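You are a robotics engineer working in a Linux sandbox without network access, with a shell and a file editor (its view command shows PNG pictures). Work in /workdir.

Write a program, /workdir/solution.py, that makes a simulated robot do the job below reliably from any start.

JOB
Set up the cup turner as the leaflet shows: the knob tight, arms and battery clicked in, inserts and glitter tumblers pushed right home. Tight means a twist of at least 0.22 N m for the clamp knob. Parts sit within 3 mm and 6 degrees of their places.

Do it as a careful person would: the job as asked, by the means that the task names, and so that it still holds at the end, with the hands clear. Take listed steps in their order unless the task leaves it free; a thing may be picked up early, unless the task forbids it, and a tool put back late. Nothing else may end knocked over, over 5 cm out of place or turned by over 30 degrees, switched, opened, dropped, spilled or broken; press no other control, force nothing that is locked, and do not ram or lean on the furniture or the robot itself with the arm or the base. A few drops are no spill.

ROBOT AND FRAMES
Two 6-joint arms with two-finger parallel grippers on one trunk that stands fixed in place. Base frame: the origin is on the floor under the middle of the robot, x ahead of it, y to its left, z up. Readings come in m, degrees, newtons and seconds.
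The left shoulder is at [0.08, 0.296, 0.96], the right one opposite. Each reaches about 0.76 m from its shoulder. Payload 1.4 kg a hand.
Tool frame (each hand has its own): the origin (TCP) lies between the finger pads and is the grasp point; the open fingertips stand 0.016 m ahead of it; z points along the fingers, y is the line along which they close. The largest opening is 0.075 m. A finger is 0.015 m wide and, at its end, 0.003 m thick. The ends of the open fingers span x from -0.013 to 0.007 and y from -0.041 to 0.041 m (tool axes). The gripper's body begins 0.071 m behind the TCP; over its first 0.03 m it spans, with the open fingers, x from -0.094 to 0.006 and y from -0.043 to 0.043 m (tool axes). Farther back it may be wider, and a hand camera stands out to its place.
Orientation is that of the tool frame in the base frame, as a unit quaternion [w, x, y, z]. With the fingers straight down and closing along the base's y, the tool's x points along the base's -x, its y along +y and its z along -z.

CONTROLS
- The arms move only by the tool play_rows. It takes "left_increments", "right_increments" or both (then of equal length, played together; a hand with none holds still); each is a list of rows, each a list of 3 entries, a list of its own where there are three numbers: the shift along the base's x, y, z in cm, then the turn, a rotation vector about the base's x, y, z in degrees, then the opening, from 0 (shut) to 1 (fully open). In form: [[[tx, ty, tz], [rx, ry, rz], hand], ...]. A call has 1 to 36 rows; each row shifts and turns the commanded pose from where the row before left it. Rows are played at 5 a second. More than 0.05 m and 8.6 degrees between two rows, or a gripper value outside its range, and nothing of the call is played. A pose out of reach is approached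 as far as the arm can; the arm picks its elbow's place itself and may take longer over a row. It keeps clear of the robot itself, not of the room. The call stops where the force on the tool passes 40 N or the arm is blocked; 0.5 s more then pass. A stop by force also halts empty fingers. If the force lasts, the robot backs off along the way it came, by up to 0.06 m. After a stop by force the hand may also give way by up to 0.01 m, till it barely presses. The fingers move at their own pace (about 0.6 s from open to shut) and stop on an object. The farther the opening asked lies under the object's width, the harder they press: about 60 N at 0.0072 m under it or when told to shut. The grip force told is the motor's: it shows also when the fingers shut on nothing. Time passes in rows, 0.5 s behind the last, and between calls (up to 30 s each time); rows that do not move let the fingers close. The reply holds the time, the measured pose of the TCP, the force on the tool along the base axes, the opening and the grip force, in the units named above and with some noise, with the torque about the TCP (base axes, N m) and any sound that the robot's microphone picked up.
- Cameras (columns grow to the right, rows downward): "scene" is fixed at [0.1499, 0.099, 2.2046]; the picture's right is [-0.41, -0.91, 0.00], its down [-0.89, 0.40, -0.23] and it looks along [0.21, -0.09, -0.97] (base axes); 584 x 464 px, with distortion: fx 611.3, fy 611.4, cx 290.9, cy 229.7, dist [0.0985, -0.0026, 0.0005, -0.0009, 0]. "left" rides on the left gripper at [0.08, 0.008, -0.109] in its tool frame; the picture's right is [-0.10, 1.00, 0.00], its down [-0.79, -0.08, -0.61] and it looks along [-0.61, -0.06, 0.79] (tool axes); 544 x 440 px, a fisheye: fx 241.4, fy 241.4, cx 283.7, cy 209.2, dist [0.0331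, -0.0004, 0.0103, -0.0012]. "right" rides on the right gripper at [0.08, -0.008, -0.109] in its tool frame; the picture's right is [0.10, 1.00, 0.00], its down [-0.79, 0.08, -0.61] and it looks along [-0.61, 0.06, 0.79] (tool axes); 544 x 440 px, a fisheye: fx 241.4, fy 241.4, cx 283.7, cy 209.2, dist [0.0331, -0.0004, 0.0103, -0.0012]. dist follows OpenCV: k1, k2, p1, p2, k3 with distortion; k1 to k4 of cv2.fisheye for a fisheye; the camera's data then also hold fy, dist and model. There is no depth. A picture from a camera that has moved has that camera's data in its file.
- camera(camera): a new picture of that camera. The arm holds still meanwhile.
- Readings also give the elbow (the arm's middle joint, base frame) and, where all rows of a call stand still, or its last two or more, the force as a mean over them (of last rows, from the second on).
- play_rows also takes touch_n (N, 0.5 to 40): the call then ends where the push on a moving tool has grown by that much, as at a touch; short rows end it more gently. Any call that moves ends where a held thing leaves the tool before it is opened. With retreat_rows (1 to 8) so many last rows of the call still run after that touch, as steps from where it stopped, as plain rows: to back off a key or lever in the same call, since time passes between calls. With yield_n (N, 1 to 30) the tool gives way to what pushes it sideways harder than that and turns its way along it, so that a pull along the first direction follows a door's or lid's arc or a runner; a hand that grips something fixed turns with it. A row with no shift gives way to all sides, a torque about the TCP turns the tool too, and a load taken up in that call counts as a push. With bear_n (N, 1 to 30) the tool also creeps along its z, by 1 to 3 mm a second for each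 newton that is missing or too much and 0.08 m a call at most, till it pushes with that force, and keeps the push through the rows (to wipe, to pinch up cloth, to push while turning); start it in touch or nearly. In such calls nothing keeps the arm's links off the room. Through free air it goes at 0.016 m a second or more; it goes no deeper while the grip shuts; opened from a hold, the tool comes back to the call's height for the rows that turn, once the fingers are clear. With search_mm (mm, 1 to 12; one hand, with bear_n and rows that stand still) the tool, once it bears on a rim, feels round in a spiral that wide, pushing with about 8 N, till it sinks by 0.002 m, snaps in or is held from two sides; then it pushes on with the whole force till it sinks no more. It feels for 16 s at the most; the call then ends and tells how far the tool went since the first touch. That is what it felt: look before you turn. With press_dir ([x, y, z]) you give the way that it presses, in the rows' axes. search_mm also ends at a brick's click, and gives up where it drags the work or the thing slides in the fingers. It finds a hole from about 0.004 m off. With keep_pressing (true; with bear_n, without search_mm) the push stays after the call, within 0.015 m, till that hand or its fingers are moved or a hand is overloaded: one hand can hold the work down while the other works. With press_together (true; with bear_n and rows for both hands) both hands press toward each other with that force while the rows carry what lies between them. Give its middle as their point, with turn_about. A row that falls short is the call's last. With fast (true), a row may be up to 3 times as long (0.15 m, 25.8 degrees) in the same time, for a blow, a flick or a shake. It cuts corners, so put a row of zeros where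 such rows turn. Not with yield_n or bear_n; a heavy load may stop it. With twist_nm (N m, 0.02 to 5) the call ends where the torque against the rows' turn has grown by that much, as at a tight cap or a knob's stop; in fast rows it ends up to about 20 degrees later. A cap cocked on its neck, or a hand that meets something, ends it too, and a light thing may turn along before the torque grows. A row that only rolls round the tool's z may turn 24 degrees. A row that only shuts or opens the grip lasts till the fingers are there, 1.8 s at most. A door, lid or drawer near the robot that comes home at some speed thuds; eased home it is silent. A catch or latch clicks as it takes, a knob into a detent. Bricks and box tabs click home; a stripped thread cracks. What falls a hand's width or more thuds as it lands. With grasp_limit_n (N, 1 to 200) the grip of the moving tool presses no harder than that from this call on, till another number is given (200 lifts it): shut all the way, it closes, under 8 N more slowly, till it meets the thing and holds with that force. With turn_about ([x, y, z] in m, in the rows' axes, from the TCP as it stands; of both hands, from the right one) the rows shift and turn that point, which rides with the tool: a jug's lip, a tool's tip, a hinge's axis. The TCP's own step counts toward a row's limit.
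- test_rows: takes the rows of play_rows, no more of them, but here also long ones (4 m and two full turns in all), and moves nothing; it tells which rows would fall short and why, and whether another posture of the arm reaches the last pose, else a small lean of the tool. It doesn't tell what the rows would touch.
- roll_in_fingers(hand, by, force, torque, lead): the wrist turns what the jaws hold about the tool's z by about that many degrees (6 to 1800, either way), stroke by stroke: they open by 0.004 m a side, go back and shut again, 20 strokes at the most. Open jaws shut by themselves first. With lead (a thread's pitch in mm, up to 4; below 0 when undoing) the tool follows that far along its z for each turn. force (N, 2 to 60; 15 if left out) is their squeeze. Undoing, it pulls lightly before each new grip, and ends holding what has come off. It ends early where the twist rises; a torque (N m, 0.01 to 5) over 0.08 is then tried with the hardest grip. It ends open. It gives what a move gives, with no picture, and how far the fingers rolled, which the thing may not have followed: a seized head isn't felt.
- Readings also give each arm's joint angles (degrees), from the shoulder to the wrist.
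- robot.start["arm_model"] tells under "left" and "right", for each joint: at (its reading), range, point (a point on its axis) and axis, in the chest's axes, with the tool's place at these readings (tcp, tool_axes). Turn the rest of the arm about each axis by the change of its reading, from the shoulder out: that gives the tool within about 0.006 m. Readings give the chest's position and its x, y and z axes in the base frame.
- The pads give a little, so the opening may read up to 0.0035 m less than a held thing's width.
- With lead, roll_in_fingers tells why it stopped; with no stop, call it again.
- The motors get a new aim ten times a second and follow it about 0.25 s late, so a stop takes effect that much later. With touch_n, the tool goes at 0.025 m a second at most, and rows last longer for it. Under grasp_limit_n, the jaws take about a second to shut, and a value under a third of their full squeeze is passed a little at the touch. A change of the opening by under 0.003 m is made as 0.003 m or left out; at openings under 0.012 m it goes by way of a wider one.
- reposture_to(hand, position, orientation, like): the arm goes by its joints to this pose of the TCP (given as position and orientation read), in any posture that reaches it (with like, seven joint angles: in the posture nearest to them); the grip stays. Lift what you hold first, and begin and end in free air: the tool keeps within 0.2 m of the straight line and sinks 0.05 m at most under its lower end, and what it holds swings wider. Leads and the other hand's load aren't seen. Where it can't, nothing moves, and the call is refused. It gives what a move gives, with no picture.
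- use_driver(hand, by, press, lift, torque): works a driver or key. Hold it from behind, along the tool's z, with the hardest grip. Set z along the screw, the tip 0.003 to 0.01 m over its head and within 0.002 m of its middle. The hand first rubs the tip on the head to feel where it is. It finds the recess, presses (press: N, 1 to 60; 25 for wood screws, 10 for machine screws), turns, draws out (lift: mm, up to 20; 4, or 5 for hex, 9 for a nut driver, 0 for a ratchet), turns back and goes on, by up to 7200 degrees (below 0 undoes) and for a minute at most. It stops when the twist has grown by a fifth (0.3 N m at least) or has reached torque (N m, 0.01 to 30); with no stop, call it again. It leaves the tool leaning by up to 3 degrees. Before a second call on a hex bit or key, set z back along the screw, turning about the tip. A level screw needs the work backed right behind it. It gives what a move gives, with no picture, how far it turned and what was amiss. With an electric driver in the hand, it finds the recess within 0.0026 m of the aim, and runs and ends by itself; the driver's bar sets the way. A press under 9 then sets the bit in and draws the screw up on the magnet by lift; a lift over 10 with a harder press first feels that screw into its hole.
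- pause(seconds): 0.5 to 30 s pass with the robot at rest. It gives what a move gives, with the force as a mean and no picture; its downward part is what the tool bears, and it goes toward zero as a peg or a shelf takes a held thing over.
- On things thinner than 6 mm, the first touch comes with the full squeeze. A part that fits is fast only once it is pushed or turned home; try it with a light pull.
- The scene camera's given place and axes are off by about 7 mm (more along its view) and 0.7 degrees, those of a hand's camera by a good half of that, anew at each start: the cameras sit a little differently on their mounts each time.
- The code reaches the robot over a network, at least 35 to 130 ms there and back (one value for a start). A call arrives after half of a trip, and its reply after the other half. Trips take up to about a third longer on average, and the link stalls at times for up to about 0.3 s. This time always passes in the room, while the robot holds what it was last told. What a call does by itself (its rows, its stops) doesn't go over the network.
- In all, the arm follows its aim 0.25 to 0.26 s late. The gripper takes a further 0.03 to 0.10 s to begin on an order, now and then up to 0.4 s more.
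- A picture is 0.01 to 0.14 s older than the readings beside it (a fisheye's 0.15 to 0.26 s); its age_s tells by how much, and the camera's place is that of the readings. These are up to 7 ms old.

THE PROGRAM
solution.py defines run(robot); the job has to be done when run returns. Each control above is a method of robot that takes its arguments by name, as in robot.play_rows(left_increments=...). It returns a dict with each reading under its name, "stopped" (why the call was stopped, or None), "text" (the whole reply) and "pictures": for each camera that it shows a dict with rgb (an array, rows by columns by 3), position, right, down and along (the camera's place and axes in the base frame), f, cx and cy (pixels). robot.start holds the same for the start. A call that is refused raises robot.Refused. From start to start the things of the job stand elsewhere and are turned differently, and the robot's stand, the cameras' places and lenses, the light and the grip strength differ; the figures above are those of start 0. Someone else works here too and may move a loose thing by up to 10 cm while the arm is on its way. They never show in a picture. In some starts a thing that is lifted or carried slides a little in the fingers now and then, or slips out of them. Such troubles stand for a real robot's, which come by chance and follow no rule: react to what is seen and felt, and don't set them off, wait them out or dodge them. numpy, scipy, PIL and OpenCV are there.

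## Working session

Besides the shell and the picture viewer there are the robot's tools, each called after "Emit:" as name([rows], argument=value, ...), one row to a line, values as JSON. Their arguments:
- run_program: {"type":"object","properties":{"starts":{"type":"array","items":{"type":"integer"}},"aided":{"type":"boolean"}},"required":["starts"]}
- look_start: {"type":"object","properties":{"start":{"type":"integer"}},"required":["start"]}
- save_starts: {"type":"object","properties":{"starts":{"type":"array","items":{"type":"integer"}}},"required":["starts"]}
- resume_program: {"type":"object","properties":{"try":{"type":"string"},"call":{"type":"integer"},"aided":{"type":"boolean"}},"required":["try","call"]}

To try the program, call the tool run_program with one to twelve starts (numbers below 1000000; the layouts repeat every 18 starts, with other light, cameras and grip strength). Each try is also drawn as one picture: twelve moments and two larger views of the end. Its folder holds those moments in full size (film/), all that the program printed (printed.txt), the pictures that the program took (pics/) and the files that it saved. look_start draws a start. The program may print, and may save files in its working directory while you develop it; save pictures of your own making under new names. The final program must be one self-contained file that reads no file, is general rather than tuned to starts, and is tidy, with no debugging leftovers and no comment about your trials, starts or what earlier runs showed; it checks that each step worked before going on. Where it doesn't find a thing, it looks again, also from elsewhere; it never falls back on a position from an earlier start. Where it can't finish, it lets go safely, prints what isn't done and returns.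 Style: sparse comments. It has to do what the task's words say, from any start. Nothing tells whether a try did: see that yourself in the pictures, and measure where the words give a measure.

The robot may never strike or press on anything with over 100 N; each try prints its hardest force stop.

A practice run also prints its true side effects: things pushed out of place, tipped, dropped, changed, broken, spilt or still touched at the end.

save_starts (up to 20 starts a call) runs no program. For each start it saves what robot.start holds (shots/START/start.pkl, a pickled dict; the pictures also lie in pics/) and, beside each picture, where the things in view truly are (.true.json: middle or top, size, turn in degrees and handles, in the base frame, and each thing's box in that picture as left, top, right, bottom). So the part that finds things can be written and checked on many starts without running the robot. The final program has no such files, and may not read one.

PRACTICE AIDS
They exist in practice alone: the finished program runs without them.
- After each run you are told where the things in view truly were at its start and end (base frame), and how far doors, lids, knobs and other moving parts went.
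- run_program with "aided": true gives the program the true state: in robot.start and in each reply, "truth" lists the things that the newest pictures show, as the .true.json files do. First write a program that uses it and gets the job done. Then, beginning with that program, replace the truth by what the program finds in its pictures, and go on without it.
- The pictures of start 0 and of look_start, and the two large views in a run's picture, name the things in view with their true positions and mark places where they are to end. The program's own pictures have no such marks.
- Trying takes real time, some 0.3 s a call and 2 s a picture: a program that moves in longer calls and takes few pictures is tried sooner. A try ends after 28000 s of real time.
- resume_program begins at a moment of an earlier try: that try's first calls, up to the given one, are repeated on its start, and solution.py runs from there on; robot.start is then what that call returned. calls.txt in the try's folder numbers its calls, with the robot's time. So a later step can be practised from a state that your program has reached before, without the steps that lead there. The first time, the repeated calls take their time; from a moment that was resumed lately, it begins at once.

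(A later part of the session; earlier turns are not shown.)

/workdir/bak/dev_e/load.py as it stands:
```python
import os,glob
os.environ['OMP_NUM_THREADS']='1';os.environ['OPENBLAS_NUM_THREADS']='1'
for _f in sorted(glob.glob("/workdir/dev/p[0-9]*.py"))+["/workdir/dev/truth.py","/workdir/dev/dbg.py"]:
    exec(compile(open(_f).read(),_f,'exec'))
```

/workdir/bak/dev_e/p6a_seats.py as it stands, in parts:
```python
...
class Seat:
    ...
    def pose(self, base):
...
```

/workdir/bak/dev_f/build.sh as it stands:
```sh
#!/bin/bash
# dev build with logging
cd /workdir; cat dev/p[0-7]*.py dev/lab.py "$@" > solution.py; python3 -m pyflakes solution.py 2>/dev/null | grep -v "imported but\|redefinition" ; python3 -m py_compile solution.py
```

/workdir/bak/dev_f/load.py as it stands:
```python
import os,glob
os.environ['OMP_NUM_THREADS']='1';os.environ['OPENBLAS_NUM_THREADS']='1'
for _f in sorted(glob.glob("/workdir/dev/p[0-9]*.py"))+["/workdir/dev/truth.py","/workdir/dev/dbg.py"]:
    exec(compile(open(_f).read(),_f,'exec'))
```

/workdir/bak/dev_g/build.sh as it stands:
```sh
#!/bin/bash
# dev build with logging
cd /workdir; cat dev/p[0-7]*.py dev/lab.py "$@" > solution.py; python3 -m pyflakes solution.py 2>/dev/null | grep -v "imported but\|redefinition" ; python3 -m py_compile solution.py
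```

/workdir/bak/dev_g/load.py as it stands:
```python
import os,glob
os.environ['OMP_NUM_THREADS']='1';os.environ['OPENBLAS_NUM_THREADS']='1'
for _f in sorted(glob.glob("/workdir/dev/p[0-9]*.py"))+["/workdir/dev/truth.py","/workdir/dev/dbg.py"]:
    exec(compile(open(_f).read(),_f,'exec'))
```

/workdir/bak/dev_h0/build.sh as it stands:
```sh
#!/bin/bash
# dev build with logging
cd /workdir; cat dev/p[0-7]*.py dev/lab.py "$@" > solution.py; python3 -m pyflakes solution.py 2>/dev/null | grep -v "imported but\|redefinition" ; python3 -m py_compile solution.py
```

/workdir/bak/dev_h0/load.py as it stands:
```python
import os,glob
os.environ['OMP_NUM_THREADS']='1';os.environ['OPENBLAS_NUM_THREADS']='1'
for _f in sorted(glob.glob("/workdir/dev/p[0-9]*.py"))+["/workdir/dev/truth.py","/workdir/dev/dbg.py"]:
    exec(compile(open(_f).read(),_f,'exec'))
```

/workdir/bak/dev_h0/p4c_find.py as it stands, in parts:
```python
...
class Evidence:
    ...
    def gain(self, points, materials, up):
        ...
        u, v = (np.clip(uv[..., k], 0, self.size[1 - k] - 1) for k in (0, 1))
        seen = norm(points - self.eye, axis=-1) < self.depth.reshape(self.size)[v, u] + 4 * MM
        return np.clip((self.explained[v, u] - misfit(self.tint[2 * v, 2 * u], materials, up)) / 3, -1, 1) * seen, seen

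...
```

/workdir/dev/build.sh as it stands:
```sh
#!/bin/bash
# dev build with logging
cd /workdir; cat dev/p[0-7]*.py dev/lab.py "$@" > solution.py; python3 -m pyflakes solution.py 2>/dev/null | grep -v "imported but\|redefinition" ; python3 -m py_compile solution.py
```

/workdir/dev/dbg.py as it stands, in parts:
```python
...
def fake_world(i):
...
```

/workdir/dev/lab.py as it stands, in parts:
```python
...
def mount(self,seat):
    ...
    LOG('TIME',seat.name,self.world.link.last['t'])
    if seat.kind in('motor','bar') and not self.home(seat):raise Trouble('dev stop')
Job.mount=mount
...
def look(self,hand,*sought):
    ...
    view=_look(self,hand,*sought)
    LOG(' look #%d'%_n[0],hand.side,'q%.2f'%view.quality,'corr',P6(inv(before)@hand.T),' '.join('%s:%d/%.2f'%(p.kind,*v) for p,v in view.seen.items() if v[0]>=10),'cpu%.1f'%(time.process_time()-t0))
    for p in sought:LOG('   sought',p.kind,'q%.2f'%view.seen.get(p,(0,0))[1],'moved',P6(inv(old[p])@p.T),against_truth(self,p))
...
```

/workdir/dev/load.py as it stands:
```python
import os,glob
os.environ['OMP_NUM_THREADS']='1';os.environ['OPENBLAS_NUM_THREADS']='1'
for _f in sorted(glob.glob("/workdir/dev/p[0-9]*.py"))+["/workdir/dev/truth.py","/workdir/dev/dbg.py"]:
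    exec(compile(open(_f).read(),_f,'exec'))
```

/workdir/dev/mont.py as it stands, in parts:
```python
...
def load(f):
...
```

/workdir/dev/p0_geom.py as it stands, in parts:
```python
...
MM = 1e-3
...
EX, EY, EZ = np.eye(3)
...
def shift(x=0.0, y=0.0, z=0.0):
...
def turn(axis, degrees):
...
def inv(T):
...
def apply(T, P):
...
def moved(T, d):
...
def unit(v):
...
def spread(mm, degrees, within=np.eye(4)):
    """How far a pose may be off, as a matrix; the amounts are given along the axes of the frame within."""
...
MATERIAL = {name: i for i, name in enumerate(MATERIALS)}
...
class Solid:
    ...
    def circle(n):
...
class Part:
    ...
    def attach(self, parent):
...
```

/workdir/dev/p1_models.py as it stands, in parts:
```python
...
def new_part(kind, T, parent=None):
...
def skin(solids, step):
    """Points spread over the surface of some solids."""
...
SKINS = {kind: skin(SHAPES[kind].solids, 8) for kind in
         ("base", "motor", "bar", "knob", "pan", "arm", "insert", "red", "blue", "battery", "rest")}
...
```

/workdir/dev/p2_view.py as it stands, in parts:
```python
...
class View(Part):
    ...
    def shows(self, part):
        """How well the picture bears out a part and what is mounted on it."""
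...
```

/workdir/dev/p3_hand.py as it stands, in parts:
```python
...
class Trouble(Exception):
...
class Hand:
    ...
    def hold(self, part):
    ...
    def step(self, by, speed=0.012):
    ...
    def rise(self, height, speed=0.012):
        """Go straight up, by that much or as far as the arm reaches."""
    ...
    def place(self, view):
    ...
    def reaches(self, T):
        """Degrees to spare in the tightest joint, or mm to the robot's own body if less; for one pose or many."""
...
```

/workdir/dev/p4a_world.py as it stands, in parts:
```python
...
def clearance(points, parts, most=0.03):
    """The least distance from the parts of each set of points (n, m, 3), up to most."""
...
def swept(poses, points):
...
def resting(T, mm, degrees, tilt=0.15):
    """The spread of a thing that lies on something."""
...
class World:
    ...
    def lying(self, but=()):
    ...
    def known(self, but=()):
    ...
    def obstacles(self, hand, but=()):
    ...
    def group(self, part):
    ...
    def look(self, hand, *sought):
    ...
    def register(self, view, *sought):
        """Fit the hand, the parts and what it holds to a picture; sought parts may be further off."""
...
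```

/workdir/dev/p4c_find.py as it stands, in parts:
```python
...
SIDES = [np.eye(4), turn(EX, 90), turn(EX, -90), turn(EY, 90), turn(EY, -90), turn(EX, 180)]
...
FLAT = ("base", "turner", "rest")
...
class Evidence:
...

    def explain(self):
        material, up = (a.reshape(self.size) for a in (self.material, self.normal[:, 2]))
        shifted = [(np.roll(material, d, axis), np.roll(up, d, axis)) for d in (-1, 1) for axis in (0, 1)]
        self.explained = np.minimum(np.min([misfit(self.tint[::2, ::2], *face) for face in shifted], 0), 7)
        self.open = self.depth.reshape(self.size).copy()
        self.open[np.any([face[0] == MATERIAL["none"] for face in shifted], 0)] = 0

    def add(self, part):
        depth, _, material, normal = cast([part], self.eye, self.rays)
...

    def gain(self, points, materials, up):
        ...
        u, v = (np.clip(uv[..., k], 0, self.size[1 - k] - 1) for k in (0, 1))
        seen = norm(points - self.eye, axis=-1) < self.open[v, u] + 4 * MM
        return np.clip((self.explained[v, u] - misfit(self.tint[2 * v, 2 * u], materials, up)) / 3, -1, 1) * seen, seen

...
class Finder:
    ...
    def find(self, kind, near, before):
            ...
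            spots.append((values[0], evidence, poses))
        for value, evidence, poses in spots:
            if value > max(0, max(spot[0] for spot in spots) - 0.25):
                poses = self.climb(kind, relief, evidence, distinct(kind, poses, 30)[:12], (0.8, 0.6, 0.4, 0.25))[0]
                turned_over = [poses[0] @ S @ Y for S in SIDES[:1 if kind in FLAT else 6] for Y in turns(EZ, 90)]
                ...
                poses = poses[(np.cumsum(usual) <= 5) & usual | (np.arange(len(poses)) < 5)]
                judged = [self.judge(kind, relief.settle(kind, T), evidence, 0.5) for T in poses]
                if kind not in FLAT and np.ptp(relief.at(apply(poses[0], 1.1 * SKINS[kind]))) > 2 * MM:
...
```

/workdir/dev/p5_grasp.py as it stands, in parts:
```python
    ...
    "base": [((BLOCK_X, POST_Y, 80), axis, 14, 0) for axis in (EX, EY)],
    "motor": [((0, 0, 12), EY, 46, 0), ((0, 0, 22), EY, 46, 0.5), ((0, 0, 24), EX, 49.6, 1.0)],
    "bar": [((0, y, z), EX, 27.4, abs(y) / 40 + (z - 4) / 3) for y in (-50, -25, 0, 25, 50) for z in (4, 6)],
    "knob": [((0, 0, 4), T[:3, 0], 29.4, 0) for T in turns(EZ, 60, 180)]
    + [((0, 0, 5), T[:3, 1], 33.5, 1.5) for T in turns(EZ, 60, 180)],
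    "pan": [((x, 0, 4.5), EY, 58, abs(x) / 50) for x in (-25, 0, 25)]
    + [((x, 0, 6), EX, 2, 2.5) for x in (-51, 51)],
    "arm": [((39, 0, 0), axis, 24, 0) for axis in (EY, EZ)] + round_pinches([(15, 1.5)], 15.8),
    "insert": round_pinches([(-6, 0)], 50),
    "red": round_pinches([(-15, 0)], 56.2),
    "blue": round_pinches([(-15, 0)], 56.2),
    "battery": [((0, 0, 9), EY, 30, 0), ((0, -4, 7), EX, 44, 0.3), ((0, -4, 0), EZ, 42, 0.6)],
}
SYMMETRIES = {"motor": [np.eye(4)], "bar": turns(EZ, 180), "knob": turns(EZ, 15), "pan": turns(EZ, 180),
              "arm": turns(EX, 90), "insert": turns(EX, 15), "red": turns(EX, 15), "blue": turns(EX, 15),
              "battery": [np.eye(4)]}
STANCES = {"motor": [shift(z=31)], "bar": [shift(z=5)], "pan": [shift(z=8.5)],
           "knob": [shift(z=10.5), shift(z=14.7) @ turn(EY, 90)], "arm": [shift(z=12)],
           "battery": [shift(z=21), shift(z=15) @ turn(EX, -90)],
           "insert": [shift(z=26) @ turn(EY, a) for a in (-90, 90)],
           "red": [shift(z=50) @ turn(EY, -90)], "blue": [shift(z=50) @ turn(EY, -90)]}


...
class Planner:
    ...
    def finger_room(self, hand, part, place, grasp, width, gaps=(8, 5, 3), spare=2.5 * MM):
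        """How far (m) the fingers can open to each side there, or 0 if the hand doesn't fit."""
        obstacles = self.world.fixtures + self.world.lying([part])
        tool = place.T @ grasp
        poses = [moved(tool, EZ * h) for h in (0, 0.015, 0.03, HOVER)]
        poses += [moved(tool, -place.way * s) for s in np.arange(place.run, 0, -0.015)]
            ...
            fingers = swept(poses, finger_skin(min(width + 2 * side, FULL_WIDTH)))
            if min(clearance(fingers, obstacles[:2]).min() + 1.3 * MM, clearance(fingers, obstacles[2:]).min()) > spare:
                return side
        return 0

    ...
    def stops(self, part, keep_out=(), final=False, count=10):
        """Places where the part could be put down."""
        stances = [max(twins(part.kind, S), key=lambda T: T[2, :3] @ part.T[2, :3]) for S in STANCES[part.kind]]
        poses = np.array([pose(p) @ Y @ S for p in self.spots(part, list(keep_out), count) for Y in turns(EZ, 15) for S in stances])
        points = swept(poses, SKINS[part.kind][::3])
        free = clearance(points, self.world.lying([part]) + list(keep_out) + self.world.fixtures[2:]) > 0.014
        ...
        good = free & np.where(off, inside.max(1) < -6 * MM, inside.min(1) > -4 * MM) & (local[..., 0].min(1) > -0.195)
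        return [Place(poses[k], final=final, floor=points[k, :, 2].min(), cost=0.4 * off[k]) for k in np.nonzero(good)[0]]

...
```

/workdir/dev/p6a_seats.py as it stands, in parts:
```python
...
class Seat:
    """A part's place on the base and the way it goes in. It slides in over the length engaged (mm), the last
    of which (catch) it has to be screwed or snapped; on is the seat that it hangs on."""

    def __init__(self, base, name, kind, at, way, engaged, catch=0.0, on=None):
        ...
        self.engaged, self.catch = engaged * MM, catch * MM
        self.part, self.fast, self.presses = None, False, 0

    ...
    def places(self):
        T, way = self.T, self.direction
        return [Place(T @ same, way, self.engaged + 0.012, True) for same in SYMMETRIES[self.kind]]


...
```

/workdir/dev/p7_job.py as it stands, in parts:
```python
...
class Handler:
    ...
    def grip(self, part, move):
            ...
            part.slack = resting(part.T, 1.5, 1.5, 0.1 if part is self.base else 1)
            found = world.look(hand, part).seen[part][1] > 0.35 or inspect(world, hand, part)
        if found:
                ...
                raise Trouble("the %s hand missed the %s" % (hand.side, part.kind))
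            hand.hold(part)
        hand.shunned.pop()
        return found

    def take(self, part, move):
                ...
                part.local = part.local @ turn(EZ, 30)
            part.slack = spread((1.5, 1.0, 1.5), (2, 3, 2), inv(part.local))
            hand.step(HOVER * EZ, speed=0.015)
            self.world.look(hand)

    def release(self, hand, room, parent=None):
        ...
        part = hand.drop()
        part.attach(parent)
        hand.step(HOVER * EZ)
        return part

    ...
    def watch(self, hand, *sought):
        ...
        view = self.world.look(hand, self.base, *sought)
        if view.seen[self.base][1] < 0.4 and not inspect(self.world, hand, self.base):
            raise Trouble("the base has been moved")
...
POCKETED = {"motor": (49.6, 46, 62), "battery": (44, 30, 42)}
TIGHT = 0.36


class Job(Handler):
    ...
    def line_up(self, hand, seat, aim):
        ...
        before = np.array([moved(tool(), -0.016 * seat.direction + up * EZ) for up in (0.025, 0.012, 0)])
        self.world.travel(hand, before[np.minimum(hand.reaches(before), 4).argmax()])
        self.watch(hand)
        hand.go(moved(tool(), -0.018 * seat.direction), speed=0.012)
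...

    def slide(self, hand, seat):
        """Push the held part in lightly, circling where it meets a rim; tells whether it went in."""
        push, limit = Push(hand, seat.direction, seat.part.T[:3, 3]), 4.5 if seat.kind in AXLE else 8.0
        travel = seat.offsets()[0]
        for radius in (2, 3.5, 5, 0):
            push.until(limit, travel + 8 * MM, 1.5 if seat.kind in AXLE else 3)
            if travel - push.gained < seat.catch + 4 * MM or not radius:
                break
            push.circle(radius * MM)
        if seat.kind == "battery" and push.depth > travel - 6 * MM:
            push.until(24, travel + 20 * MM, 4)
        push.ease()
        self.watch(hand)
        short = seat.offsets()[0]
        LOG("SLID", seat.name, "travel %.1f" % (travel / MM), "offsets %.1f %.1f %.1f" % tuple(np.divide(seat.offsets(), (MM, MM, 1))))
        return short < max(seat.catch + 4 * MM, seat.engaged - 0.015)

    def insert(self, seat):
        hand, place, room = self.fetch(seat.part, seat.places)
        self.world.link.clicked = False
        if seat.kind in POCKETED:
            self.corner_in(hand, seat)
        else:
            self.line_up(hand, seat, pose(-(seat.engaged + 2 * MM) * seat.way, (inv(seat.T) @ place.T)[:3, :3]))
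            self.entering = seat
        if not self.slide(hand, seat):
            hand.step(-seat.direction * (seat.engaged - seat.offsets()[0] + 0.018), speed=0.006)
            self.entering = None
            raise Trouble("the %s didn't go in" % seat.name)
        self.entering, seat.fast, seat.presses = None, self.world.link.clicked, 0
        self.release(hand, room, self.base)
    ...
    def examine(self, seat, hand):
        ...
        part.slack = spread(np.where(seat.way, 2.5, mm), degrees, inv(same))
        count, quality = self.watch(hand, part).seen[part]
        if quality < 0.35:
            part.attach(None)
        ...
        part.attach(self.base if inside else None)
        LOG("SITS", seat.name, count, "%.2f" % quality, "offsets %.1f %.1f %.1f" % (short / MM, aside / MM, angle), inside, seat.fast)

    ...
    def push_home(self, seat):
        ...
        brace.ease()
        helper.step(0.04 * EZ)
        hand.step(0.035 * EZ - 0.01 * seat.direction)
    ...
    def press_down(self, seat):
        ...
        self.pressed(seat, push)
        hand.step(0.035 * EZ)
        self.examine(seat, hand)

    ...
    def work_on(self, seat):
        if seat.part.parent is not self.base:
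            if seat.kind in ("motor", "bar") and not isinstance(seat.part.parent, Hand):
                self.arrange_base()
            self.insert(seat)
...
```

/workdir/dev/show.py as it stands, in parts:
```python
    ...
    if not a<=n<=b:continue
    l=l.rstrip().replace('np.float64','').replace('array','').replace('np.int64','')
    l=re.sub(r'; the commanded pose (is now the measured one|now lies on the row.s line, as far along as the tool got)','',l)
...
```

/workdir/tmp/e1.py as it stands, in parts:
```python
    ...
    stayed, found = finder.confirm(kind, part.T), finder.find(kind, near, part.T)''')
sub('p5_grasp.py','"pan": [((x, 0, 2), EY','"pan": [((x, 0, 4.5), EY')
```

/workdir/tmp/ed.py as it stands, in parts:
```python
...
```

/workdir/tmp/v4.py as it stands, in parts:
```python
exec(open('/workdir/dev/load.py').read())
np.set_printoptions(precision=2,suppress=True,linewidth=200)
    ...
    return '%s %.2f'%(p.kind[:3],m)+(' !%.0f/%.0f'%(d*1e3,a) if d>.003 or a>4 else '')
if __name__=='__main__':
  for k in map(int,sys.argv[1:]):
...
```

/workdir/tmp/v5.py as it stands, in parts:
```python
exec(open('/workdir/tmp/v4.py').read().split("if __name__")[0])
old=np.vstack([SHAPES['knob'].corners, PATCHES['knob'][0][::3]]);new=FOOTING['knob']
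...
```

```bash
cd /workdir; ks=$(ls tmp/cal*.pkl | grep -o '[0-9]\+' | tr '\n' ' '); set -- $ks; (python3 tmp/v4.py $1 $2 $3 $4 $5 $6 > tmp/v4a.txt 2>&1 & python3 tmp/v4.py $7 $8 $9 ${10} ${11} ${12} > tmp/v4b.txt 2>&1; wait); cat tmp/v4a.txt tmp/v4b.txt; cat dev/dbg.py | sed -n 1,60p | grep -n "def \|class "; grep -n -A22 "def fake_world" dev/dbg.py
```

```text
108 q0.64 res 0.86|res 0.55 !3/1|pan 1.44 !3/2|pan 1.37 !4/3|kno 0.77 !7/8 71s
111 q0.66 res 0.77|res 0.73|bat 1.47 !4/2|kno 0.98 73s
113 q0.66 res 0.79|res 0.75|pan 1.35 !3/2|arm 1.10 !358/59|kno 0.96 !6/90 72s
114 q0.58 res 0.66|res 0.41 !251/60|kno 0.00 !800/90 56s
115 q0.64 res 0.68|res 0.64|blu 1.27 !3/2|pan 1.42 !3/2 59s
116 q0.66 res 0.75|res 0.68 59s
117 q0.63 res 0.69|res 0.68|blu 1.26 !3/2|pan 1.43 !3/1|pan 1.36 !4/1|mot 1.15 !441/60 70s
118 q0.64 res 0.92|res 0.62 75s
119 q0.63 res 0.81|res 0.68 59s
121 q0.58 res 1.02 !261/90|res 0.74 !22/0|pan 1.23 !4/3|bar 1.46 !2/5 55s
122 q0.63 res 0.92|res 0.75|pan 1.52 !4/1 60s
125 q0.67 res 0.77|res 0.70|pan 1.48 !4/1|pan 1.38 !4/1|kno 1.18 !2/8 61s
4:def start_truth(i):
10:def tool_pose(rep,h):
12:def draw(view,parts,scene,sc=3,crop=None,flip=True):
21:def mount_of(i,h):
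24:class FakeRobot:
25:    def __init__(s,i): s.start=pickle.load(open(f'/workdir/shots/{i}/start.pkl','rb'))
26:def fake_world(i):
42:def describe(T):
46:class Rec:
47:    def __init__(s,k):s.D,s.start=pickle.load(open(f'/workdir/runs/027_start{k}/D.pkl','rb'))
48:    def camera(s,camera):return {'pictures':{camera:s.cur}}
49:def recorded(k):
26:def fake_world(i):
27-    w=World(FakeRobot(i));tl=truth_list(start_truth(i));B=[T for k,T in tl if k=='board']
28-    if B:B=B[0]
29-    else:
30-        a=[T for k,T in tl if k=='arm'];B=pose(np.mean([T[:3,3] for T in a],0)*(1,1,0)+(0,0,.748),a[0][:3,:3])@shift(73)
31-    w.set_board(B)
32-    w.parts=[new_part(k,T) for k,T in tl if k not in('board','rest')]+[new_part('rest',B@shift(-18,y)) for y in(278,-278)]
33-    if os.path.exists(f'/workdir/tmp/found{i}.pkl') and i in(0,3,5,6,8):
34-        Bf,ps=pickle.load(open(f'/workdir/tmp/found{i}.pkl','rb'))
35-        for p in w.parts:
36-            if p.kind in('knob','bar'):p.T=B@inv(Bf)@[T for k,T in ps if k==p.kind][0]
37-            if p.kind=='knob':p.T=p.T@turn(EZ,heading(p.T[2,:2]))
38-    w.base=[p for p in w.parts if p.kind=='base'][0]
39-    for h in w.hands:
40-        sign=np.sign(h.linkage.points[0][1]);y=np.clip(B[1,3]+sign*0.46,-0.42,0.48);h.T=pose((0.26,y,1.0))@turn(EY,-10)@DOWN
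41-    return w
42-def describe(T):
43-    z=T[:3,2];return 't%d/y%d'%(np.degrees(np.arccos(-z[2])),heading(-T[:3,0]))
44-Hand.may=lambda s,p:True
45-SURV=[108,111,113,114,115,116,117,118,119,121,122,125]
46-class Rec:
47-    def __init__(s,k):s.D,s.start=pickle.load(open(f'/workdir/runs/027_start{k}/D.pkl','rb'))
48-    def camera(s,camera):return {'pictures':{camera:s.cur}}
```

```bash
cd /workdir; cat > tmp/v6.py <<'E'
exec(open('/workdir/tmp/v4.py').read().split("if __name__")[0])
k=int(sys.argv[1]);w,views,th=cal(k)
for batch in ROUNDS:
    w.parts=[p for p in w.parts if p.kind in FLAT];F=Finder(w,views)
    for kind in batch.split():
        m,T=F.find(kind,None,before=STANCES[kind][1] if kind=='battery' else np.eye(4));p=new_part(kind,T);p.m=m;p.slack=resting(T,1.5,1.5,0.15 if kind in FLAT else 1)
        r=report(w,th,p,m)
        if kind in sys.argv[2:]:
            print(k,r,(inv(w.board.T)@T)[:3,3]*1e3,T[2,:3],'peaks',[(apply(inv(w.board.T),q)*1e3).round() for q in F.peaks(kind,F.floor if kind in FLAT else F.relief,None)])
            print('    ',[(round(g[0]/(o[0]+1e-9),2),round(o[0]*1e3,1)) for g,o in (e.weigh(kind,T[None]) for e in F.clearest(kind,T))],F.confirm(kind,T)[0])
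        w.parts.append(p);F.add(p)
    for v in views:w.register(v)
E
(python3 tmp/v6.py 113 arm knob; python3 tmp/v6.py 114 rest knob) > tmp/v4a.txt & (python3 tmp/v6.py 117 motor; python3 tmp/v6.py 121 rest) > tmp/v4b.txt; wait; cat tmp/v4a.txt tmp/v4b.txt | sed 's/np.float64//g; s/array//g'
```

```text
113 arm 1.10 !356/58 [ 252.99 -313.22   33.16] [0.7  0.44 0.57] peaks [([-35., 171.,  -0.]), ([ -35., -171.,   -0.]), ([ 224., -302.,   -8.])]
     [((0.95), (9.7)), ((0.68), (8.8)), ((0.73), (5.7)), ((0.78), (4.5))] 1.0650550855217424
113 arm 1.50 [-72.69 171.25  11.45] [0. 0. 1.] peaks [([-35., 171.,  -0.]), ([ -35., -171.,   -0.]), ([-107., -171.,   -0.])]
     [((0.78), (20.0)), ((0.98), (19.9)), ((0.94), (18.6)), ((0.81), (13.9))] 1.5448753674222298
113 kno 0.96 !6/90 [-202.15 -103.94    2.4 ] [0. 0. 1.] peaks [([-197., -105.,   -8.])]
     [((0.42), (4.3)), ((0.48), (3.2)), ((0.6), (2.0)), ((0.52), (1.9))] 0.9710386611991194
114 res 0.66 [-20.97 277.88  -0.05] [-0. -0.  1.] peaks [([ -48., -273.,   -0.]), ([-200., -198.,   -8.]), ([-48., 273.,  -0.])]
     [((0.35), (29.1)), ((0.75), (23.1)), ((0.47), (16.9)), ((0.74), (11.8))] 0.9882618448780123
114 res 0.41 !251/60 [-240.79 -159.09   -0.03] [0. 0. 1.] peaks [([ -48., -273.,   -0.]), ([-200., -198.,   -8.])]
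     [((0.0), (19.9)), ((-0.17), (11.5)), ((-0.01), (10.8)), ((0.15), (10.6))] 0.20046527174332512
114 kno 0.00 !800/90 [-454.92 -149.35 -748.  ] [0. 0. 1.] peaks [([-11., -26.,  31.]), ([  19., -313.,   -0.]), ([ 85., -24.,  31.])]
     [((0.0), (0.0)), ((0.0), (0.0)), ((0.0), (0.0)), ((0.0), (0.0))] 0.35
117 mot 1.44 [  65.24 -160.02   31.  ] [-0.  0.  1.] peaks [([ 98., 180.,  -0.]), ([  76., -162.,   -0.]), ([-133.,   37.,   -0.])]
     [((0.86), (40.1)), ((0.72), (35.3)), ((0.82), (29.8)), ((0.79), (26.1))] 1.4274621603064435
117 mot 1.15 !441/60 [-213.29 -503.56   25.13] [ 0.81 -0.21  0.54] peaks [([ 98., 180.,  -0.]), ([-133.,   37.,   -0.]), ([-199., -457.,   -8.])]
     [((0.86), (7.6)), ((0.92), (1.7)), ((1.0), (0.3)), ((0.0), (0.0))] 1.1433654219984244
121 res 1.02 !260/90 [-197.74  -89.9    -0.04] [ 0.01 -0.    1.  ] peaks [([-194., -110.,   -8.]), ([ -47., -276.,   -0.]), ([-45., 276.,  -0.])]
     [((0.48), (31.3)), ((0.68), (27.6)), ((0.52), (25.3)), ((0.62), (15.1))] 0.8879584454890523
121 res 0.74 !22/0 [-42.98 278.55   0.  ] [-0. -0.  1.] peaks [([ -47., -276.,   -0.]), ([-45., 276.,  -0.]), ([-188., -422.,   -8.])]
     [((0.58), (50.8)), ((0.45), (40.7)), ((0.15), (33.3)), ((0.9), (28.6))] 0.8389456574066931
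```

```bash
cd /workdir; python3 - <<'E'
s=open('/workdir/dev/p4c_find.py').read()
a=s.index('    def explain(self):');b=s.index('    def add(self, part):')
s=s[:a]+'''    def explain(self):
        material, up = (a.reshape(self.size) for a in (self.material, self.normal[:, 2]))
        fits = [misfit(self.tint[::2, ::2], np.roll(material, d, axis), np.roll(up, d, axis)) for d in (-1, 1) for axis in (0, 1)]
        self.explained = np.where(material == MATERIAL["none"], 1.0, np.minimum(np.min(fits, 0), 6))

'''+s[b:]
s=s.replace("< self.open[v, u] + 4 * MM","< self.depth.reshape(self.size)[v, u] + 4 * MM")
open('/workdir/dev/p4c_find.py','w').write(s)
E
ks=$(ls tmp/cal*.pkl | grep -o '[0-9]\+' | tr '\n' ' '); set -- $ks; (python3 tmp/v4.py $1 $2 $3 $4 $5 $6 > tmp/v4a.txt 2>&1 & python3 tmp/v4.py $7 $8 $9 ${10} ${11} ${12} > tmp/v4b.txt 2>&1; wait); cat tmp/v4a.txt tmp/v4b.txt;  (python3 tmp/a1.py | grep confirm) & (python3 tmp/b3.py); wait
```

```text
108 q0.65 res 0.68|res 0.54 !3/0|pan 1.42 !4/1|pan 1.35 !4/2 81s
111 q0.66 res 0.90|res 0.71|bat 1.44 !3/3|kno 0.92 61s
113 q0.67 res 0.87|res 0.78|pan 1.29 !3/2|kno 0.77 !1/16 58s
114 q0.61 res 0.66|res 0.65|kno 0.82 52s
115 q0.64 res 0.73|res 0.47 !10/2|blu 1.31 !3/2|pan 1.40 !4/2 51s
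116 q0.66 res 0.82|res 0.67 55s
117 q0.64 res 0.68|res 0.62|blu 1.33 !3/2|pan 1.40 !3/1|pan 1.34 !5/1|arm 0.81 !336/94 76s
118 q0.64 res 0.62|res 0.50 !56/0 64s
119 q0.62 res 0.80|res 0.60 !11/2 56s
121 q0.59 res 0.63 !22/0|res 0.57|pan 1.09 !4/2 54s
122 q0.63 res 0.73|res 0.73|pan 1.48 !4/1|pan 0.70 !5/165 48s
125 q0.67 res 0.75|res 0.71|pan 1.36 !4/1|pan 1.32 !3/3 57s
0.9226762785193687 [590.2 -250.1 763.1|-58.9 -81.0 82.9] 120
2 [0.5]
6 [0.34]
7 [0.4]
8 [0.38]
9 [0.22]
None q0.57 arm q0.53 confirm 1.42
512 q0.57 arm q0.58 confirm 1.52
516 q0.54 arm q0.41 confirm 1.32
521 q0.65 arm q0.82 confirm 1.69
525 q0.62 arm q0.55 confirm 1.41
529 q0.64 arm q0.54 confirm 1.45
```

```bash
cd /workdir; (python3 tmp/v6.py 117 arm) > tmp/v4a.txt & (python3 tmp/v6.py 118 rest; python3 tmp/v6.py 122 pan) > tmp/v4b.txt; wait; cat tmp/v4a.txt tmp/v4b.txt | sed 's/np.float64//g; s/array//g'
```

```text
117 arm 1.46 [ -72.5  -171.31   11.52] [0. 0. 1.] peaks [([ -37., -171.,   -0.]), ([-40., 171.,  -0.]), ([-197., -517.,   -8.])]
     [((0.89), (22.9)), ((0.91), (19.6)), ((0.95), (16.0)), ((0.86), (15.4))] 1.4747235061239095
117 arm 0.81 !336/95 [-193.43 -485.28   17.53] [-0.26 -0.09  0.96] peaks [([-40., 171.,  -0.]), ([-197., -517.,   -8.]), ([-199., -427.,   -8.])]
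     [((0.73), (8.5)), ((0.63), (3.4)), ((0.15), (2.0)), ((-1.0), (0.0))] 0.804225013013759
118 res 0.62 [ -21.47 -278.53   -0.17] [0.01 0.   1.  ] peaks [([-45., 275.,  -0.]), ([ -43., -271.,   -0.])]
     [((0.34), (27.1)), ((0.56), (23.6)), ((0.53), (14.1)), ((0.86), (12.7))] 0.9814702554778999
118 res 0.50 !54/1 [ 34.75 279.18  -0.04] [0.01 0.   1.  ] peaks [([-45., 275.,  -0.])]
     [((0.67), (17.9)), ((0.37), (16.2)), ((0.31), (14.8)), ((0.25), (7.2))] 0.7198393306086293
122 pan 1.48 !4/1 [ 52.71 401.13   8.39] [-0. -0.  1.] peaks [([ 67., 401.,  -0.]), ([ 156., -188.,   -0.])]
     [((0.94), (56.8)), ((0.92), (36.7)), ((0.85), (28.4)), ((0.93), (24.4))] 1.4303352822594468
122 pan 0.70 !5/165 [ 163.76 -180.59    5.71] [ 0.01  0.27 -0.96] peaks [([ 156., -188.,   -0.])]
     [((0.56), (27.0)), ((0.71), (21.2)), ((0.53), (20.9)), ((0.23), (18.3))] 0.9841975075986176
```

```bash
cd /workdir; cat > tmp/e2.py <<'E'
from ed import sub
f='p4c_find.py'
sub(f,'''        for value, evidence, poses in spots:
            if value > max(0, max(spot[0] for spot in spots) - 0.25):
''','''        spots.sort(key=lambda spot: -spot[0])
        for value, evidence, poses in spots:
            if value > 0 and (value > spots[0][0] - 0.25 or max(merit for merit, _ in found) < 1.2):
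''')
sub(f,'''                judged = [self.judge(kind, relief.settle''','''                if kind == "rest":
                    poses = [poses[0] @ shift(x=x) for x in range(-60, 61, 12)]
                judged = [self.judge(kind, relief.settle''')
f='p5_grasp.py'
sub(f,'''    "motor": [((0, 0, 12), EY, 46, 0), ((0, 0, 22), EY, 46, 0.5), ((0, 0, 24), EX, 49.6, 1.0)],''',
'''    "motor": [((0, 0, 12), EY, 46, 0), ((0, 0, 22), EY, 46, 0.5), ((0, 0, 24), EX, 49.6, 1.0), ((0, 0, -12), EX, 49.6, 2),
              ((0, 0, -12), EY, 46, 2), ((0, 0, 0), EZ, 62, 2)],''')
sub(f,'''    + [((x, 0, 6), EX, 2, 2.5) for x in (-51, 51)],''','''    + [((x, 0, 6), EX, 2, 2.5) for x in (-51, 51)] + [((x, 0, -2), EY, 58, 3) for x in (-30, 0, 30)],''')
sub(f,'''((0, -4, 0), EZ, 42, 0.6)],''','''((0, -4, 0), EZ, 42, 0.6),
                ((0, 4, 7), EX, 44, 0.6), ((0, 4, 0), EZ, 42, 0.8), ((0, 0, -6), EY, 30, 1)],''')
sub(f,'''STANCES = {"motor": [shift(z=31)], "bar": [shift(z=5)], "pan": [shift(z=8.5)],
           "knob": [shift(z=10.5), shift(z=14.7) @ turn(EY, 90)], "arm": [shift(z=12)],
           "battery": [shift(z=21), shift(z=15) @ turn(EX, -90)],
           "insert": [shift(z=26) @ turn(EY, a) for a in (-90, 90)],
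           "red": [shift(z=50) @ turn(EY, -90)], "blue": [shift(z=50) @ turn(EY, -90)]}
''','''# The sides that a part can be put down on, and how little each is liked.
STANCES = {"motor": {0: 0, 1: 1, 2: 1, 3: 1, 5: 1}, "bar": {0: 0}, "pan": {0: 0, 3: 4, 5: 1}, "knob": {0: 0, 3: 0.3, 5: 1},
           "arm": {0: 0}, "battery": {0: 0, 1: 0.3, 2: 0, 3: 0.3, 4: 0.3, 5: 1}, "insert": {4: 0}, "red": {4: 0}, "blue": {4: 0}}
''')
sub(f,'''        stances = [max(twins(part.kind, S), key=lambda T: T[2, :3] @ part.T[2, :3]) for S in STANCES[part.kind]]
        poses = np.array([pose(p) @ Y @ S for p in self.spots(part, list(keep_out), count) for Y in turns(EZ, 15) for S in stances])
''','''        stances = [(max(twins(part.kind, SIDES[k]), key=lambda T: T[2, :3] @ part.T[2, :3]), cost) for k, cost in STANCES[part.kind].items()]
        stances += [(stances[0][0] @ turn(EZ, 180), 0)] * (part.kind == "insert")
        stances = [(moved(S, -apply(S, FOOTING[part.kind])[:, 2].min() * EZ), cost) for S, cost in stances]
        poses, costs = map(np.array, zip(*[(pose(p) @ Y @ S, cost) for p in self.spots(part, list(keep_out), count)
                                           for Y in turns(EZ, 15) for S, cost in stances]))
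''')
sub(f,"cost=0.4 * off[k])","cost=costs[k] + 0.4 * off[k])")
sub(f,'''        obstacles = self.world.fixtures + self.world.lying([part])
        tool = place.T @ grasp
''','''        obstacles, itself = self.world.fixtures + self.world.lying([part]), [new_part(part.kind, place.T)] * (part is not hand.held)
        tool = place.T @ grasp
''')
sub(f,'''            if min(clearance(fingers, obstacles[:2]).min() + 1.3 * MM, clearance(fingers, obstacles[2:]).min()) > spare:
''','''            least = min(clearance(fingers, obstacles[:2]).min() + 1.3 * MM, clearance(fingers, obstacles[2:]).min())
            if least > spare and clearance(fingers[:4], itself).min() > 0:
''')
f='p6a_seats.py'
sub(f,'''        self.part, self.fast''','''        self.enough = 7 * MM if kind == "pan" else max(self.catch + 4 * MM, self.engaged - 0.015)
        self.part, self.fast''')
sub(f,'''it has to be screwed or snapped; on is the seat that it hangs on."""''','''it has to be screwed or snapped; on is the seat that it hangs on. It may be let go when it is
    no more than enough short of home."""''')
f='p7_job.py'
sub(f,'''            part.slack = spread((1.5, 1.0, 1.5), (2, 3, 2), inv(part.local))
            hand.step(HOVER * EZ, speed=0.015)
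''','''            hand.hold(part)
            hand.rise(HOVER, speed=0.015)
''')
sub(f,'''        part.attach(parent)
        hand.step(HOVER * EZ)
''','''        part.attach(parent)
        hand.rise(HOVER)
''')
sub(f,"hand.step(HOVER * EZ)\n","hand.rise(HOVER)\n")
sub(f,"helper.step(0.04 * EZ)","helper.rise(0.04)")
sub(f,"hand.step(0.035 * EZ)\n","hand.rise(0.035)\n")
sub(f,"world.look(hand, part).seen[part][1] > 0.35","world.look(hand, part).shows(part) > 0.33")
sub(f,"view.seen[self.base][1] < 0.4 and","view.shows(self.base) < 0.35 and")
sub(f,'''        count, quality = self.watch(hand, part).seen[part]
''','''        quality = self.watch(hand, part).shows(part)
''')
sub(f,'seat.name, count, "%.2f"','seat.name, "%.2f"')
sub(f,'''        self.world.travel(hand, before[np.minimum(hand.reaches(before), 4).argmax()])
''','''        room = clearance(swept(before, hand.skin()), self.world.lying(under), 8 * MM)
        self.world.travel(hand, before[(np.minimum(hand.reaches(before), 4) + room / MM).argmax()])
''')
sub(f,'''            if seat.kind in ("motor", "bar") and not isinstance(seat.part.parent, Hand):
''','''            if len(self.world.group(self.base)) == 1 and not isinstance(seat.part.parent, Hand):
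''')
s=open('/workdir/dev/p7_job.py').read()
a=s.index('    def slide(self');b=s.index('    def insert(self')
s=s[:a]+'''    def slide(self, hand, seat):
        """Push the held part in lightly. Where it meets the rim, try a little to the side, first of all the way
        that the camera judges worst; where it jams, circle. Tells whether it went in."""
        way, start, travel = seat.direction, hand.T, seat.offsets()[0]
        limit, newtons = (4.5, 1.5) if seat.kind in AXLE else (8, 3)
        sight = seat.part.T[:3, 3] - (hand.T @ hand.mount)[:3, 3]
        across = unit(np.cross(way, sight))
        hops = [(np.cross(across, way) * a + across * b) * MM for a, b in HOPS]
        for hop in [None] + hops * (travel > seat.engaged > 5 * MM):
            if hop is not None:
                hand.creep(moved(start, hop), way, (1.5, 1.5, 0))
            push = Push(hand, way, seat.part.T[:3, 3])
            run = travel - (push.origin - start[:3, 3]) @ way
            for radius in (2, 3.5, 5, 0):
                push.until(limit, run + 8 * MM, newtons)
                short = run - push.gained
                if short < seat.catch + 4 * MM or not radius or short > seat.engaged - 4 * MM and radius > 2:
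                    break
                push.circle(radius * MM)
            if seat.kind == "battery" and push.depth > run - 6 * MM:
                push.until(24, run + 20 * MM, 4)
            push.ease()
            LOG("  hop", hop is not None and hop / MM, "short %.1f" % (short / MM))
            if short < max(seat.enough, seat.engaged - 5 * MM):
                break
        self.watch(hand)
        LOG("SLID", seat.name, "travel %.1f" % (travel / MM), "offsets %.1f %.1f %.1f" % tuple(np.divide(seat.offsets(), (MM, MM, 1))))
        return seat.offsets()[0] < seat.enough

'''+s[b:]
s=s.replace('TIGHT = 0.36\n','HOPS = ((2.7, 0), (-2.7, 0), (0, 2.5), (0, -2.5), (5, 0), (-5, 0))\nTIGHT = 0.36\n')
open('/workdir/dev/p7_job.py','w').write(s)
E
cd tmp; python3 e2.py; cd ..; sed -i "s/STANCES\[kind\]\[1\] if kind=='battery'/turn(EX,-90) if kind=='battery'/" tmp/v4.py tmp/v6.py
cat > tmp/drop.py <<'E'
exec(open('/workdir/dev/load.py').read())
last=[]
def LOG(*a):last[:]=a
def P6(T):return ''
pl=None
ST={'motor':[0,0,1,2,3,4,5],'bar':[0],'knob':[0,3,3,5],'pan':[0,0,5],'arm':[0],'insert':[0,0,0,4],'red':[0],'blue':[0],'battery':range(6)}
for i in map(int,sys.argv[1:]):
    rng=np.random.default_rng(i);w=fake_world(i%18);t0=time.time();out=[]
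    if pl is None:pl=Planner(w)
    pl.world=w
    for it in range(12):
        path,off=plan_base(w)
        if not path:break
        if off:off[0].T=pl.next_move(off[0],pl.stops(off[0],[new_part('base',T) for T in path[::4]+path[-1:]],True,16)).place.T
        else:w.base.T=plan_drag(pl,path)[1][-1]
    for seat in seats(w.base):
        part=max([p for p in w.parts if p.kind==seat.kind and p.parent is None],key=lambda p:p.T[1,3])
        R=Relief(w.fixtures[:2]+w.known([part]));T0=part.T
        for k in range(200):
            s=rng.uniform(0,1);p=T0[:3,3]*(1-s)+s*seat.T[:3,3]+rng.normal(size=3)*0.025
            side=rng.choice(list(ST[part.kind]));T=pose(p)@turn(EZ,rng.uniform(0,360))@SIDES[side]
            T=R.settle(part.kind,T)
            if np.ptp(R.at(apply(T,SKINS[part.kind])))<0.003 and T[2,3]<0.82:break
        part.T=T;L=apply(inv(w.base.T),T[:3,3])*1e3;t1=time.time()
        try:
            pl.next_move(part,seat.places());mv=last[3];out.append('%s%d %d'%(seat.kind[:3],side,len(mv)))
        except Trouble:
            out.append('%s%d FAIL %s x%.2f'%(seat.kind.upper(),side,L.round(),T[0,3]));pickle.dump((i,seat.name,[(p.kind,p.T,p.parent is not None) for p in w.parts],w.parts.index(part)),open('/workdir/tmp/drop_%d_%s.pkl'%(i,seat.name.replace(' ','')),'wb'))
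        if time.time()-t1>20:out[-1]+='(%ds)'%(time.time()-t1)
        part.parent=w.base;part.local=seat.local;seat.part=part
    print(i,'|'.join(out),'%.0fs'%(time.time()-t0),flush=True)
E
(timeout 550 python3 tmp/drop.py 1 2 3 4 5 6 > tmp/v4a.txt 2>&1 & timeout 550 python3 tmp/drop.py 7 8 9 10 11 12 > tmp/v4b.txt 2>&1; wait); cat tmp/v4a.txt tmp/v4b.txt
```

```text
1 mot2 3|mot0 1|bar0 1|kno3 1|pan0 1|pan0 1|arm0 2|arm0 1|ins0 1|INSERT0 FAIL [ -68. -207.   25.] x0.31(63s)|red0 1|blu0 1|bat1 2 94s
2 mot2 3|mot0 1|bar0 1|KNOB5 FAIL [-76. -89.  28.] x0.35(54s)|pan0 1|pan0 1|arm0 1|arm0 2|INSERT4 FAIL [-69. 143.  26.] x0.35(52s)|ins0 1|red0 1|BLUE0 FAIL [  4. 174.  28.] x0.43|bat3 3 157s
3 mot0 1|mot0 1|bar0 1|kno3 2|pan5 2|pan0 1|arm0 2|ARM0 FAIL [-30. -46.  31.] x0.39(24s)|ins0 1|ins0 1|red0 1|blu0 1|bat4 2 63s
4 mot3 2|mot5 3|bar0 1|kno3 1|pan0 1|pan5 3|arm0 1|arm0 2|ins0 1|ins0 1|RED0 FAIL [ -25. -169.   28.] x0.43(21s)|blu0 1|bat3 2 67s
5 mot0 1|mot3 2|bar0 1|KNOB5 FAIL [-160.  -46.   10.] x0.26(47s)|pan0 1|pan0 1|arm0 1|arm0 2|INSERT4 FAIL [-83. 218.  26.] x0.34(52s)|ins0 1|RED0 FAIL [ -26. -170.   28.] x0.40|BLUE0 FAIL [  3. 177.  28.] x0.43|bat1 3 159s
7 mot1 2|mot3 2|bar0 1|kno3 1|pan5 2|pan0 1|arm0 1|arm0 1|ins0 1|INSERT4 FAIL [ -9. -65.  45.] x0.45(52s)|red0 1|blu0 1|bat1 2 90s
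8 mot4 2|mot0 1|bar0 1|KNOB5 FAIL [-154.  -82.   10.] x0.27(52s)|pan0 1|pan0 1|arm0 1|arm0 1|ins0 1|ins0 1|red0 1|blu0 1|bat4 3 85s
9 mot5 2|mot3 2|bar0 1|kno0 1|pan0 1|pan0 1|arm0 1|arm0 1|INSERT4 FAIL [-49. 147.  26.] x0.37(61s)|ins0 1|red0 1|blu0 1|bat5 4 123s
10 mot0 1|mot2 2|BAR0 FAIL [  60. -259.    5.] x0.48|kno3 1|pan5 2|pan0 2|arm0 2|arm0 2|ins0 1|ins0 1|RED0 FAIL [  64. -179.   28.] x0.48(22s)|blu0 1|bat4 2 92s
```

```bash
cd /workdir; cat > tmp/e3.py <<'E'
from ed import sub
f='p5_grasp.py'
sub(f,'''[((0, 0, 4), T[:3, 0], 29.4, 0) for T in turns(EZ, 60, 180)]''','''[((0, 0, z), T[:3, 0], 29.4, cost) for z, cost in ((4, 0), (0, 2)) for T in turns(EZ, 60, 180)]''')
sub(f,'''round_pinches([(15, 1.5)], 15.8)''','''round_pinches([(15, 1.5)], 15.8) + round_pinches([(-25, 4)], 15.8, 30)''')
sub(f,'''    "red": round_pinches([(-15, 0)], 56.2),
    "blue": round_pinches([(-15, 0)], 56.2),
''','''    **{kind: round_pinches([(-15, 0)], 56.2) + round_pinches([(-38, 3), (10, 3), (35, 5)], 56.2, 30) for kind in ("red", "blue")},
''')
sub(f,'''"insert": turns(EX, 15), "red": turns(EX, 15), "blue": turns(EX, 15),
              "battery": [np.eye(4)]}''','''"insert": [A @ B for A in turns(EZ, 180) for B in turns(EX, 15)],
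              "red": turns(EX, 15), "blue": turns(EX, 15), "battery": [np.eye(4)]}''')
sub(f,'''        stances += [(stances[0][0] @ turn(EZ, 180), 0)] * (part.kind == "insert")
''','')
sub('p6a_seats.py',"return [Place(T @ same, way, self.engaged + 0.012, True) for same in SYMMETRIES[self.kind]]","return [Place(T @ same, way, self.engaged + 0.012, True) for same in SYMMETRIES[self.kind]]")
sub('lab.py','''    if seat.kind in('motor','bar') and not self.home(seat):raise Trouble('dev stop')''','''    if (seat.kind in('motor','bar','knob') or any(p.lost for p in self.world.parts)) and not self.home(seat):raise Trouble('dev stop')''')
sub('lab.py',"for p,v in view.seen.items() if v[0]>=10","for p,v in view.seen.items() if v[0]>=10")
E
cd tmp; python3 e3.py; cd ..; (timeout 550 python3 tmp/drop.py 2 5 8 > tmp/v4a.txt 2>&1 & timeout 550 python3 tmp/dry.py 0 3 6 8 10 13 16 17 > tmp/v4b.txt 2>&1; wait); cat tmp/v4a.txt tmp/v4b.txt
```

```text
2 mot2 3|mot0 1|bar0 1|KNOB5 FAIL [-76. -89.  28.] x0.35(59s)|pan0 1|pan0 1|arm0 1|arm0 2|ins4 2|ins0 1|red0 1|BLUE0 FAIL [  4. 174.  28.] x0.43(43s)|bat3 3 145s
5 mot0 1|mot3 2|bar0 1|KNOB5 FAIL [-160.  -46.   10.] x0.26(79s)|pan0 1|pan0 1|arm0 1|arm0 2|ins4 1|ins0 1|RED0 FAIL [ -26. -170.   28.] x0.40(51s)|BLUE0 FAIL [  3. 177.  28.] x0.43(46s)|bat1 3 213s
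8 mot4 2|mot0 1|bar0 1|KNOB5 FAIL [-154.  -82.   10.] x0.27(74s)|pan0 1|pan0 1|arm0 1|arm0 1|ins0 1|ins0 1|red0 1|blu0 1|bat4 3 115s
0 [0.43 0.09] u0.3 clear bar 6.0 [ -65. -360.    5.]; drag l t30/y2 13/13 (-80,-10,-0)
     mot l t30 1|mot rr t40 2|bar rrll t20 6|kno rr t50 5 T(l t10/y29 120)|pan l t19 0|pan r t30 0|arm l t30 0 P(r t52/y31 t0/y90 0)|arm r t30 0 P(r t52/y60 t14/y-90 -2)|ins l t19 0 P(r t52/y31 t0/y90 0)|ins r t19 0 P(r t52/y60 t14/y-75 -2)|red r t24 1 P(r t52/y75 t0/y90 0)|blu l t19 0 P(r t52/y75 t14/y-75 -2)|bat rr t50 3 P(l t19/y-29) 62s
3 [0.42 0.05] u0.5 clear bar 6.0 [ 35. 360.   5.]; drag l t40/y-1 15/15 (-90,30,-0)
     mot l t30 1|mot r t40 1|bar l t20 0|kno l t50 3 T(l t19/y29 120)|pan l t19 0|pan r t19 0|arm l t15 2 P(r t52/y72 t14/y-90 -2)|arm r t30 0 P(r t52/y72 t14/y-90 -2)|ins l t19 0 P(r t52/y72 t14/y-75 -2)|ins r t19 0 P(r t52/y72 t14/y-75 -2)|red r t24 0 P(r t52/y72 t14/y-75 -2)|blu l t19 0 P(r t52/y72 t14/y-75 -2)|bat rr t50 2 P(r t0/y-75) 39s
6 [0.43 0.07] u0.1 clear motor 5.5 [ 115. -360.   31.]; clear pan 5.3 [ 35. 360.   8.]; clear arm 5.3 [-145. -340.   12.]; drag l t30/y-2 39/39 (-30,-70,-0)
     mot l t19 0|mot r t30 1|bar l t19 1|kno rl t50 5 T(l t19/y-30 120)|pan l t19 0|pan l t19 0|arm l t30 0 P(r t52/y27 t0/y90 0)|arm r t30 0 P(r t52/y56 t14/y-90 -2)|ins l t19 0 P(r t52/y27 t0/y90 0)|ins r t19 0 P(l t52/y-32 t29/y59 3)|red r t24 0 P(r t52/y71 t14/y-75 -2)|blu l t19 0 P(r t52/y71 t14/y-75 -2)|bat rr t50 2 P(r t0/y-75) 73s
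8 [0.43 0.06] u0.0 
     mot l t19 0|mot r t30 1|bar l t10 2|kno rr t50 5 T(l t19/y-30 120)|pan l t19 0|pan r t20 3|arm l t30 0 P(r t52/y72 t14/y-90 -2)|arm l t30 0 P(r t52/y72 t14/y-90 -2)|ins l t10 0 P(r t52/y72 t14/y-75 -2)|ins r t17 1 P(r t52/y72 t14/y-75 -2)|red r t24 0 P(r t52/y72 t14/y-75 -2)|blu l t19 0 P(r t52/y72 t14/y-75 -2)|bat rr t50 2 P(r t0/y-75) 61s
10 [0.42 0.01] u2.1 clear bar 5.3 [ -65. -360.    5.]; clear knob 5.3 [-145. -140.   10.]; drag r t40/y0 16/16 (-100,30,0)
     mot l t30 1|mot r t40 1|bar r t30 1|kno l t30 0 T(r t29/y29 120)|pan l t19 0|pan rr t19 4|arm l t15 2 P(r t52/y73 t14/y-90 -2)|arm r t30 0 P(l t52/y-73 t14/y90 2)|ins l t19 0 P(r t52/y73 t14/y-75 -2)|ins r t19 0 P(l t52/y-73 t14/y75 2)|red r t19 0 P(r t52/y73 t14/y-75 -2)|blu l t19 0 P(l t52/y-73 t14/y75 2)|bat rr t50 2 P(r t0/y-75) 68s
13 [0.41 0.02] u0.3 clear motor 5.3 [  35. -200.   31.]; drag r t30/y88 28/28 (40,0,-0)
     mot l t20 0|mot r t20 1|bar l t30 3|kno l t20 1 T(l t19/y-90 60)|pan l t20 0|pan r t20 0|arm l t30 1 P(r t52/y72 t14/y-90 -2)|arm r t30 1 P(l t52/y-74 t14/y90 2)|ins l t15 1 P(r t52/y72 t14/y-75 -2)|ins r t14 1 P(l t52/y-74 t14/y90 2)|red r t20 0 P(r t52/y72 t14/y-75 -2)|blu l t20 0 P(l t52/y-74 t14/y90 2)|bat rr t50 2 P(r t0/y-75) 64s
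16 [0.42 0.1 ] u0.2 clear bar 5.3 [ -5. 360.   5.]; drag l t30/y0 14/14 (-80,30,0)
     mot l t19 1|mot r t40 1|bar l t20 0|kno l t20 0 T(l t10/y-90 120)|pan l t19 0|pan r t19 0|arm l t15 2 P(r t52/y73 t0/y75 0)|arm r t30 0 P(r t52/y73 t14/y-90 -2)|ins l t19 0 P(r t52/y73 t0/y75 0)|ins r t19 0 P(r t52/y73 t14/y-75 -2)|red r t24 1 P(r t52/y73 t0/y75 0)|blu l t19 0 P(r t52/y73 t14/y-75 -2)|bat rr t50 3 P(r t0/y-75) 41s
17 [0.42 0.  ] u1.8 clear bar 5.3 [  55. -360.    5.]; clear knob 5.5 [-145. -140.   10.]; drag r t40/y1 15/15 (-90,30,0)
     mot l t30 1|mot r t40 1|bar r t20 2|kno l t30 0 T(l t19/y-90 120)|pan l t19 0|pan r t19 0|arm l t15 2 P(r t52/y74 t14/y-90 -2)|arm r t30 0 P(l t52/y-72 t14/y90 2)|ins l t19 0 P(r t52/y74 t14/y-75 -2)|ins r t19 0 P(l t52/y-72 t14/y75 2)|red r t19 0 P(r t52/y74 t14/y-75 -2)|blu l t19 0 P(l t52/y-72 t14/y75 2)|bat rr t49 3 P(r t0/y-75) 69s
```

```bash
cd /workdir; dev/build.sh; cp -r dev bak/dev_h
```

```text
(no output)
```

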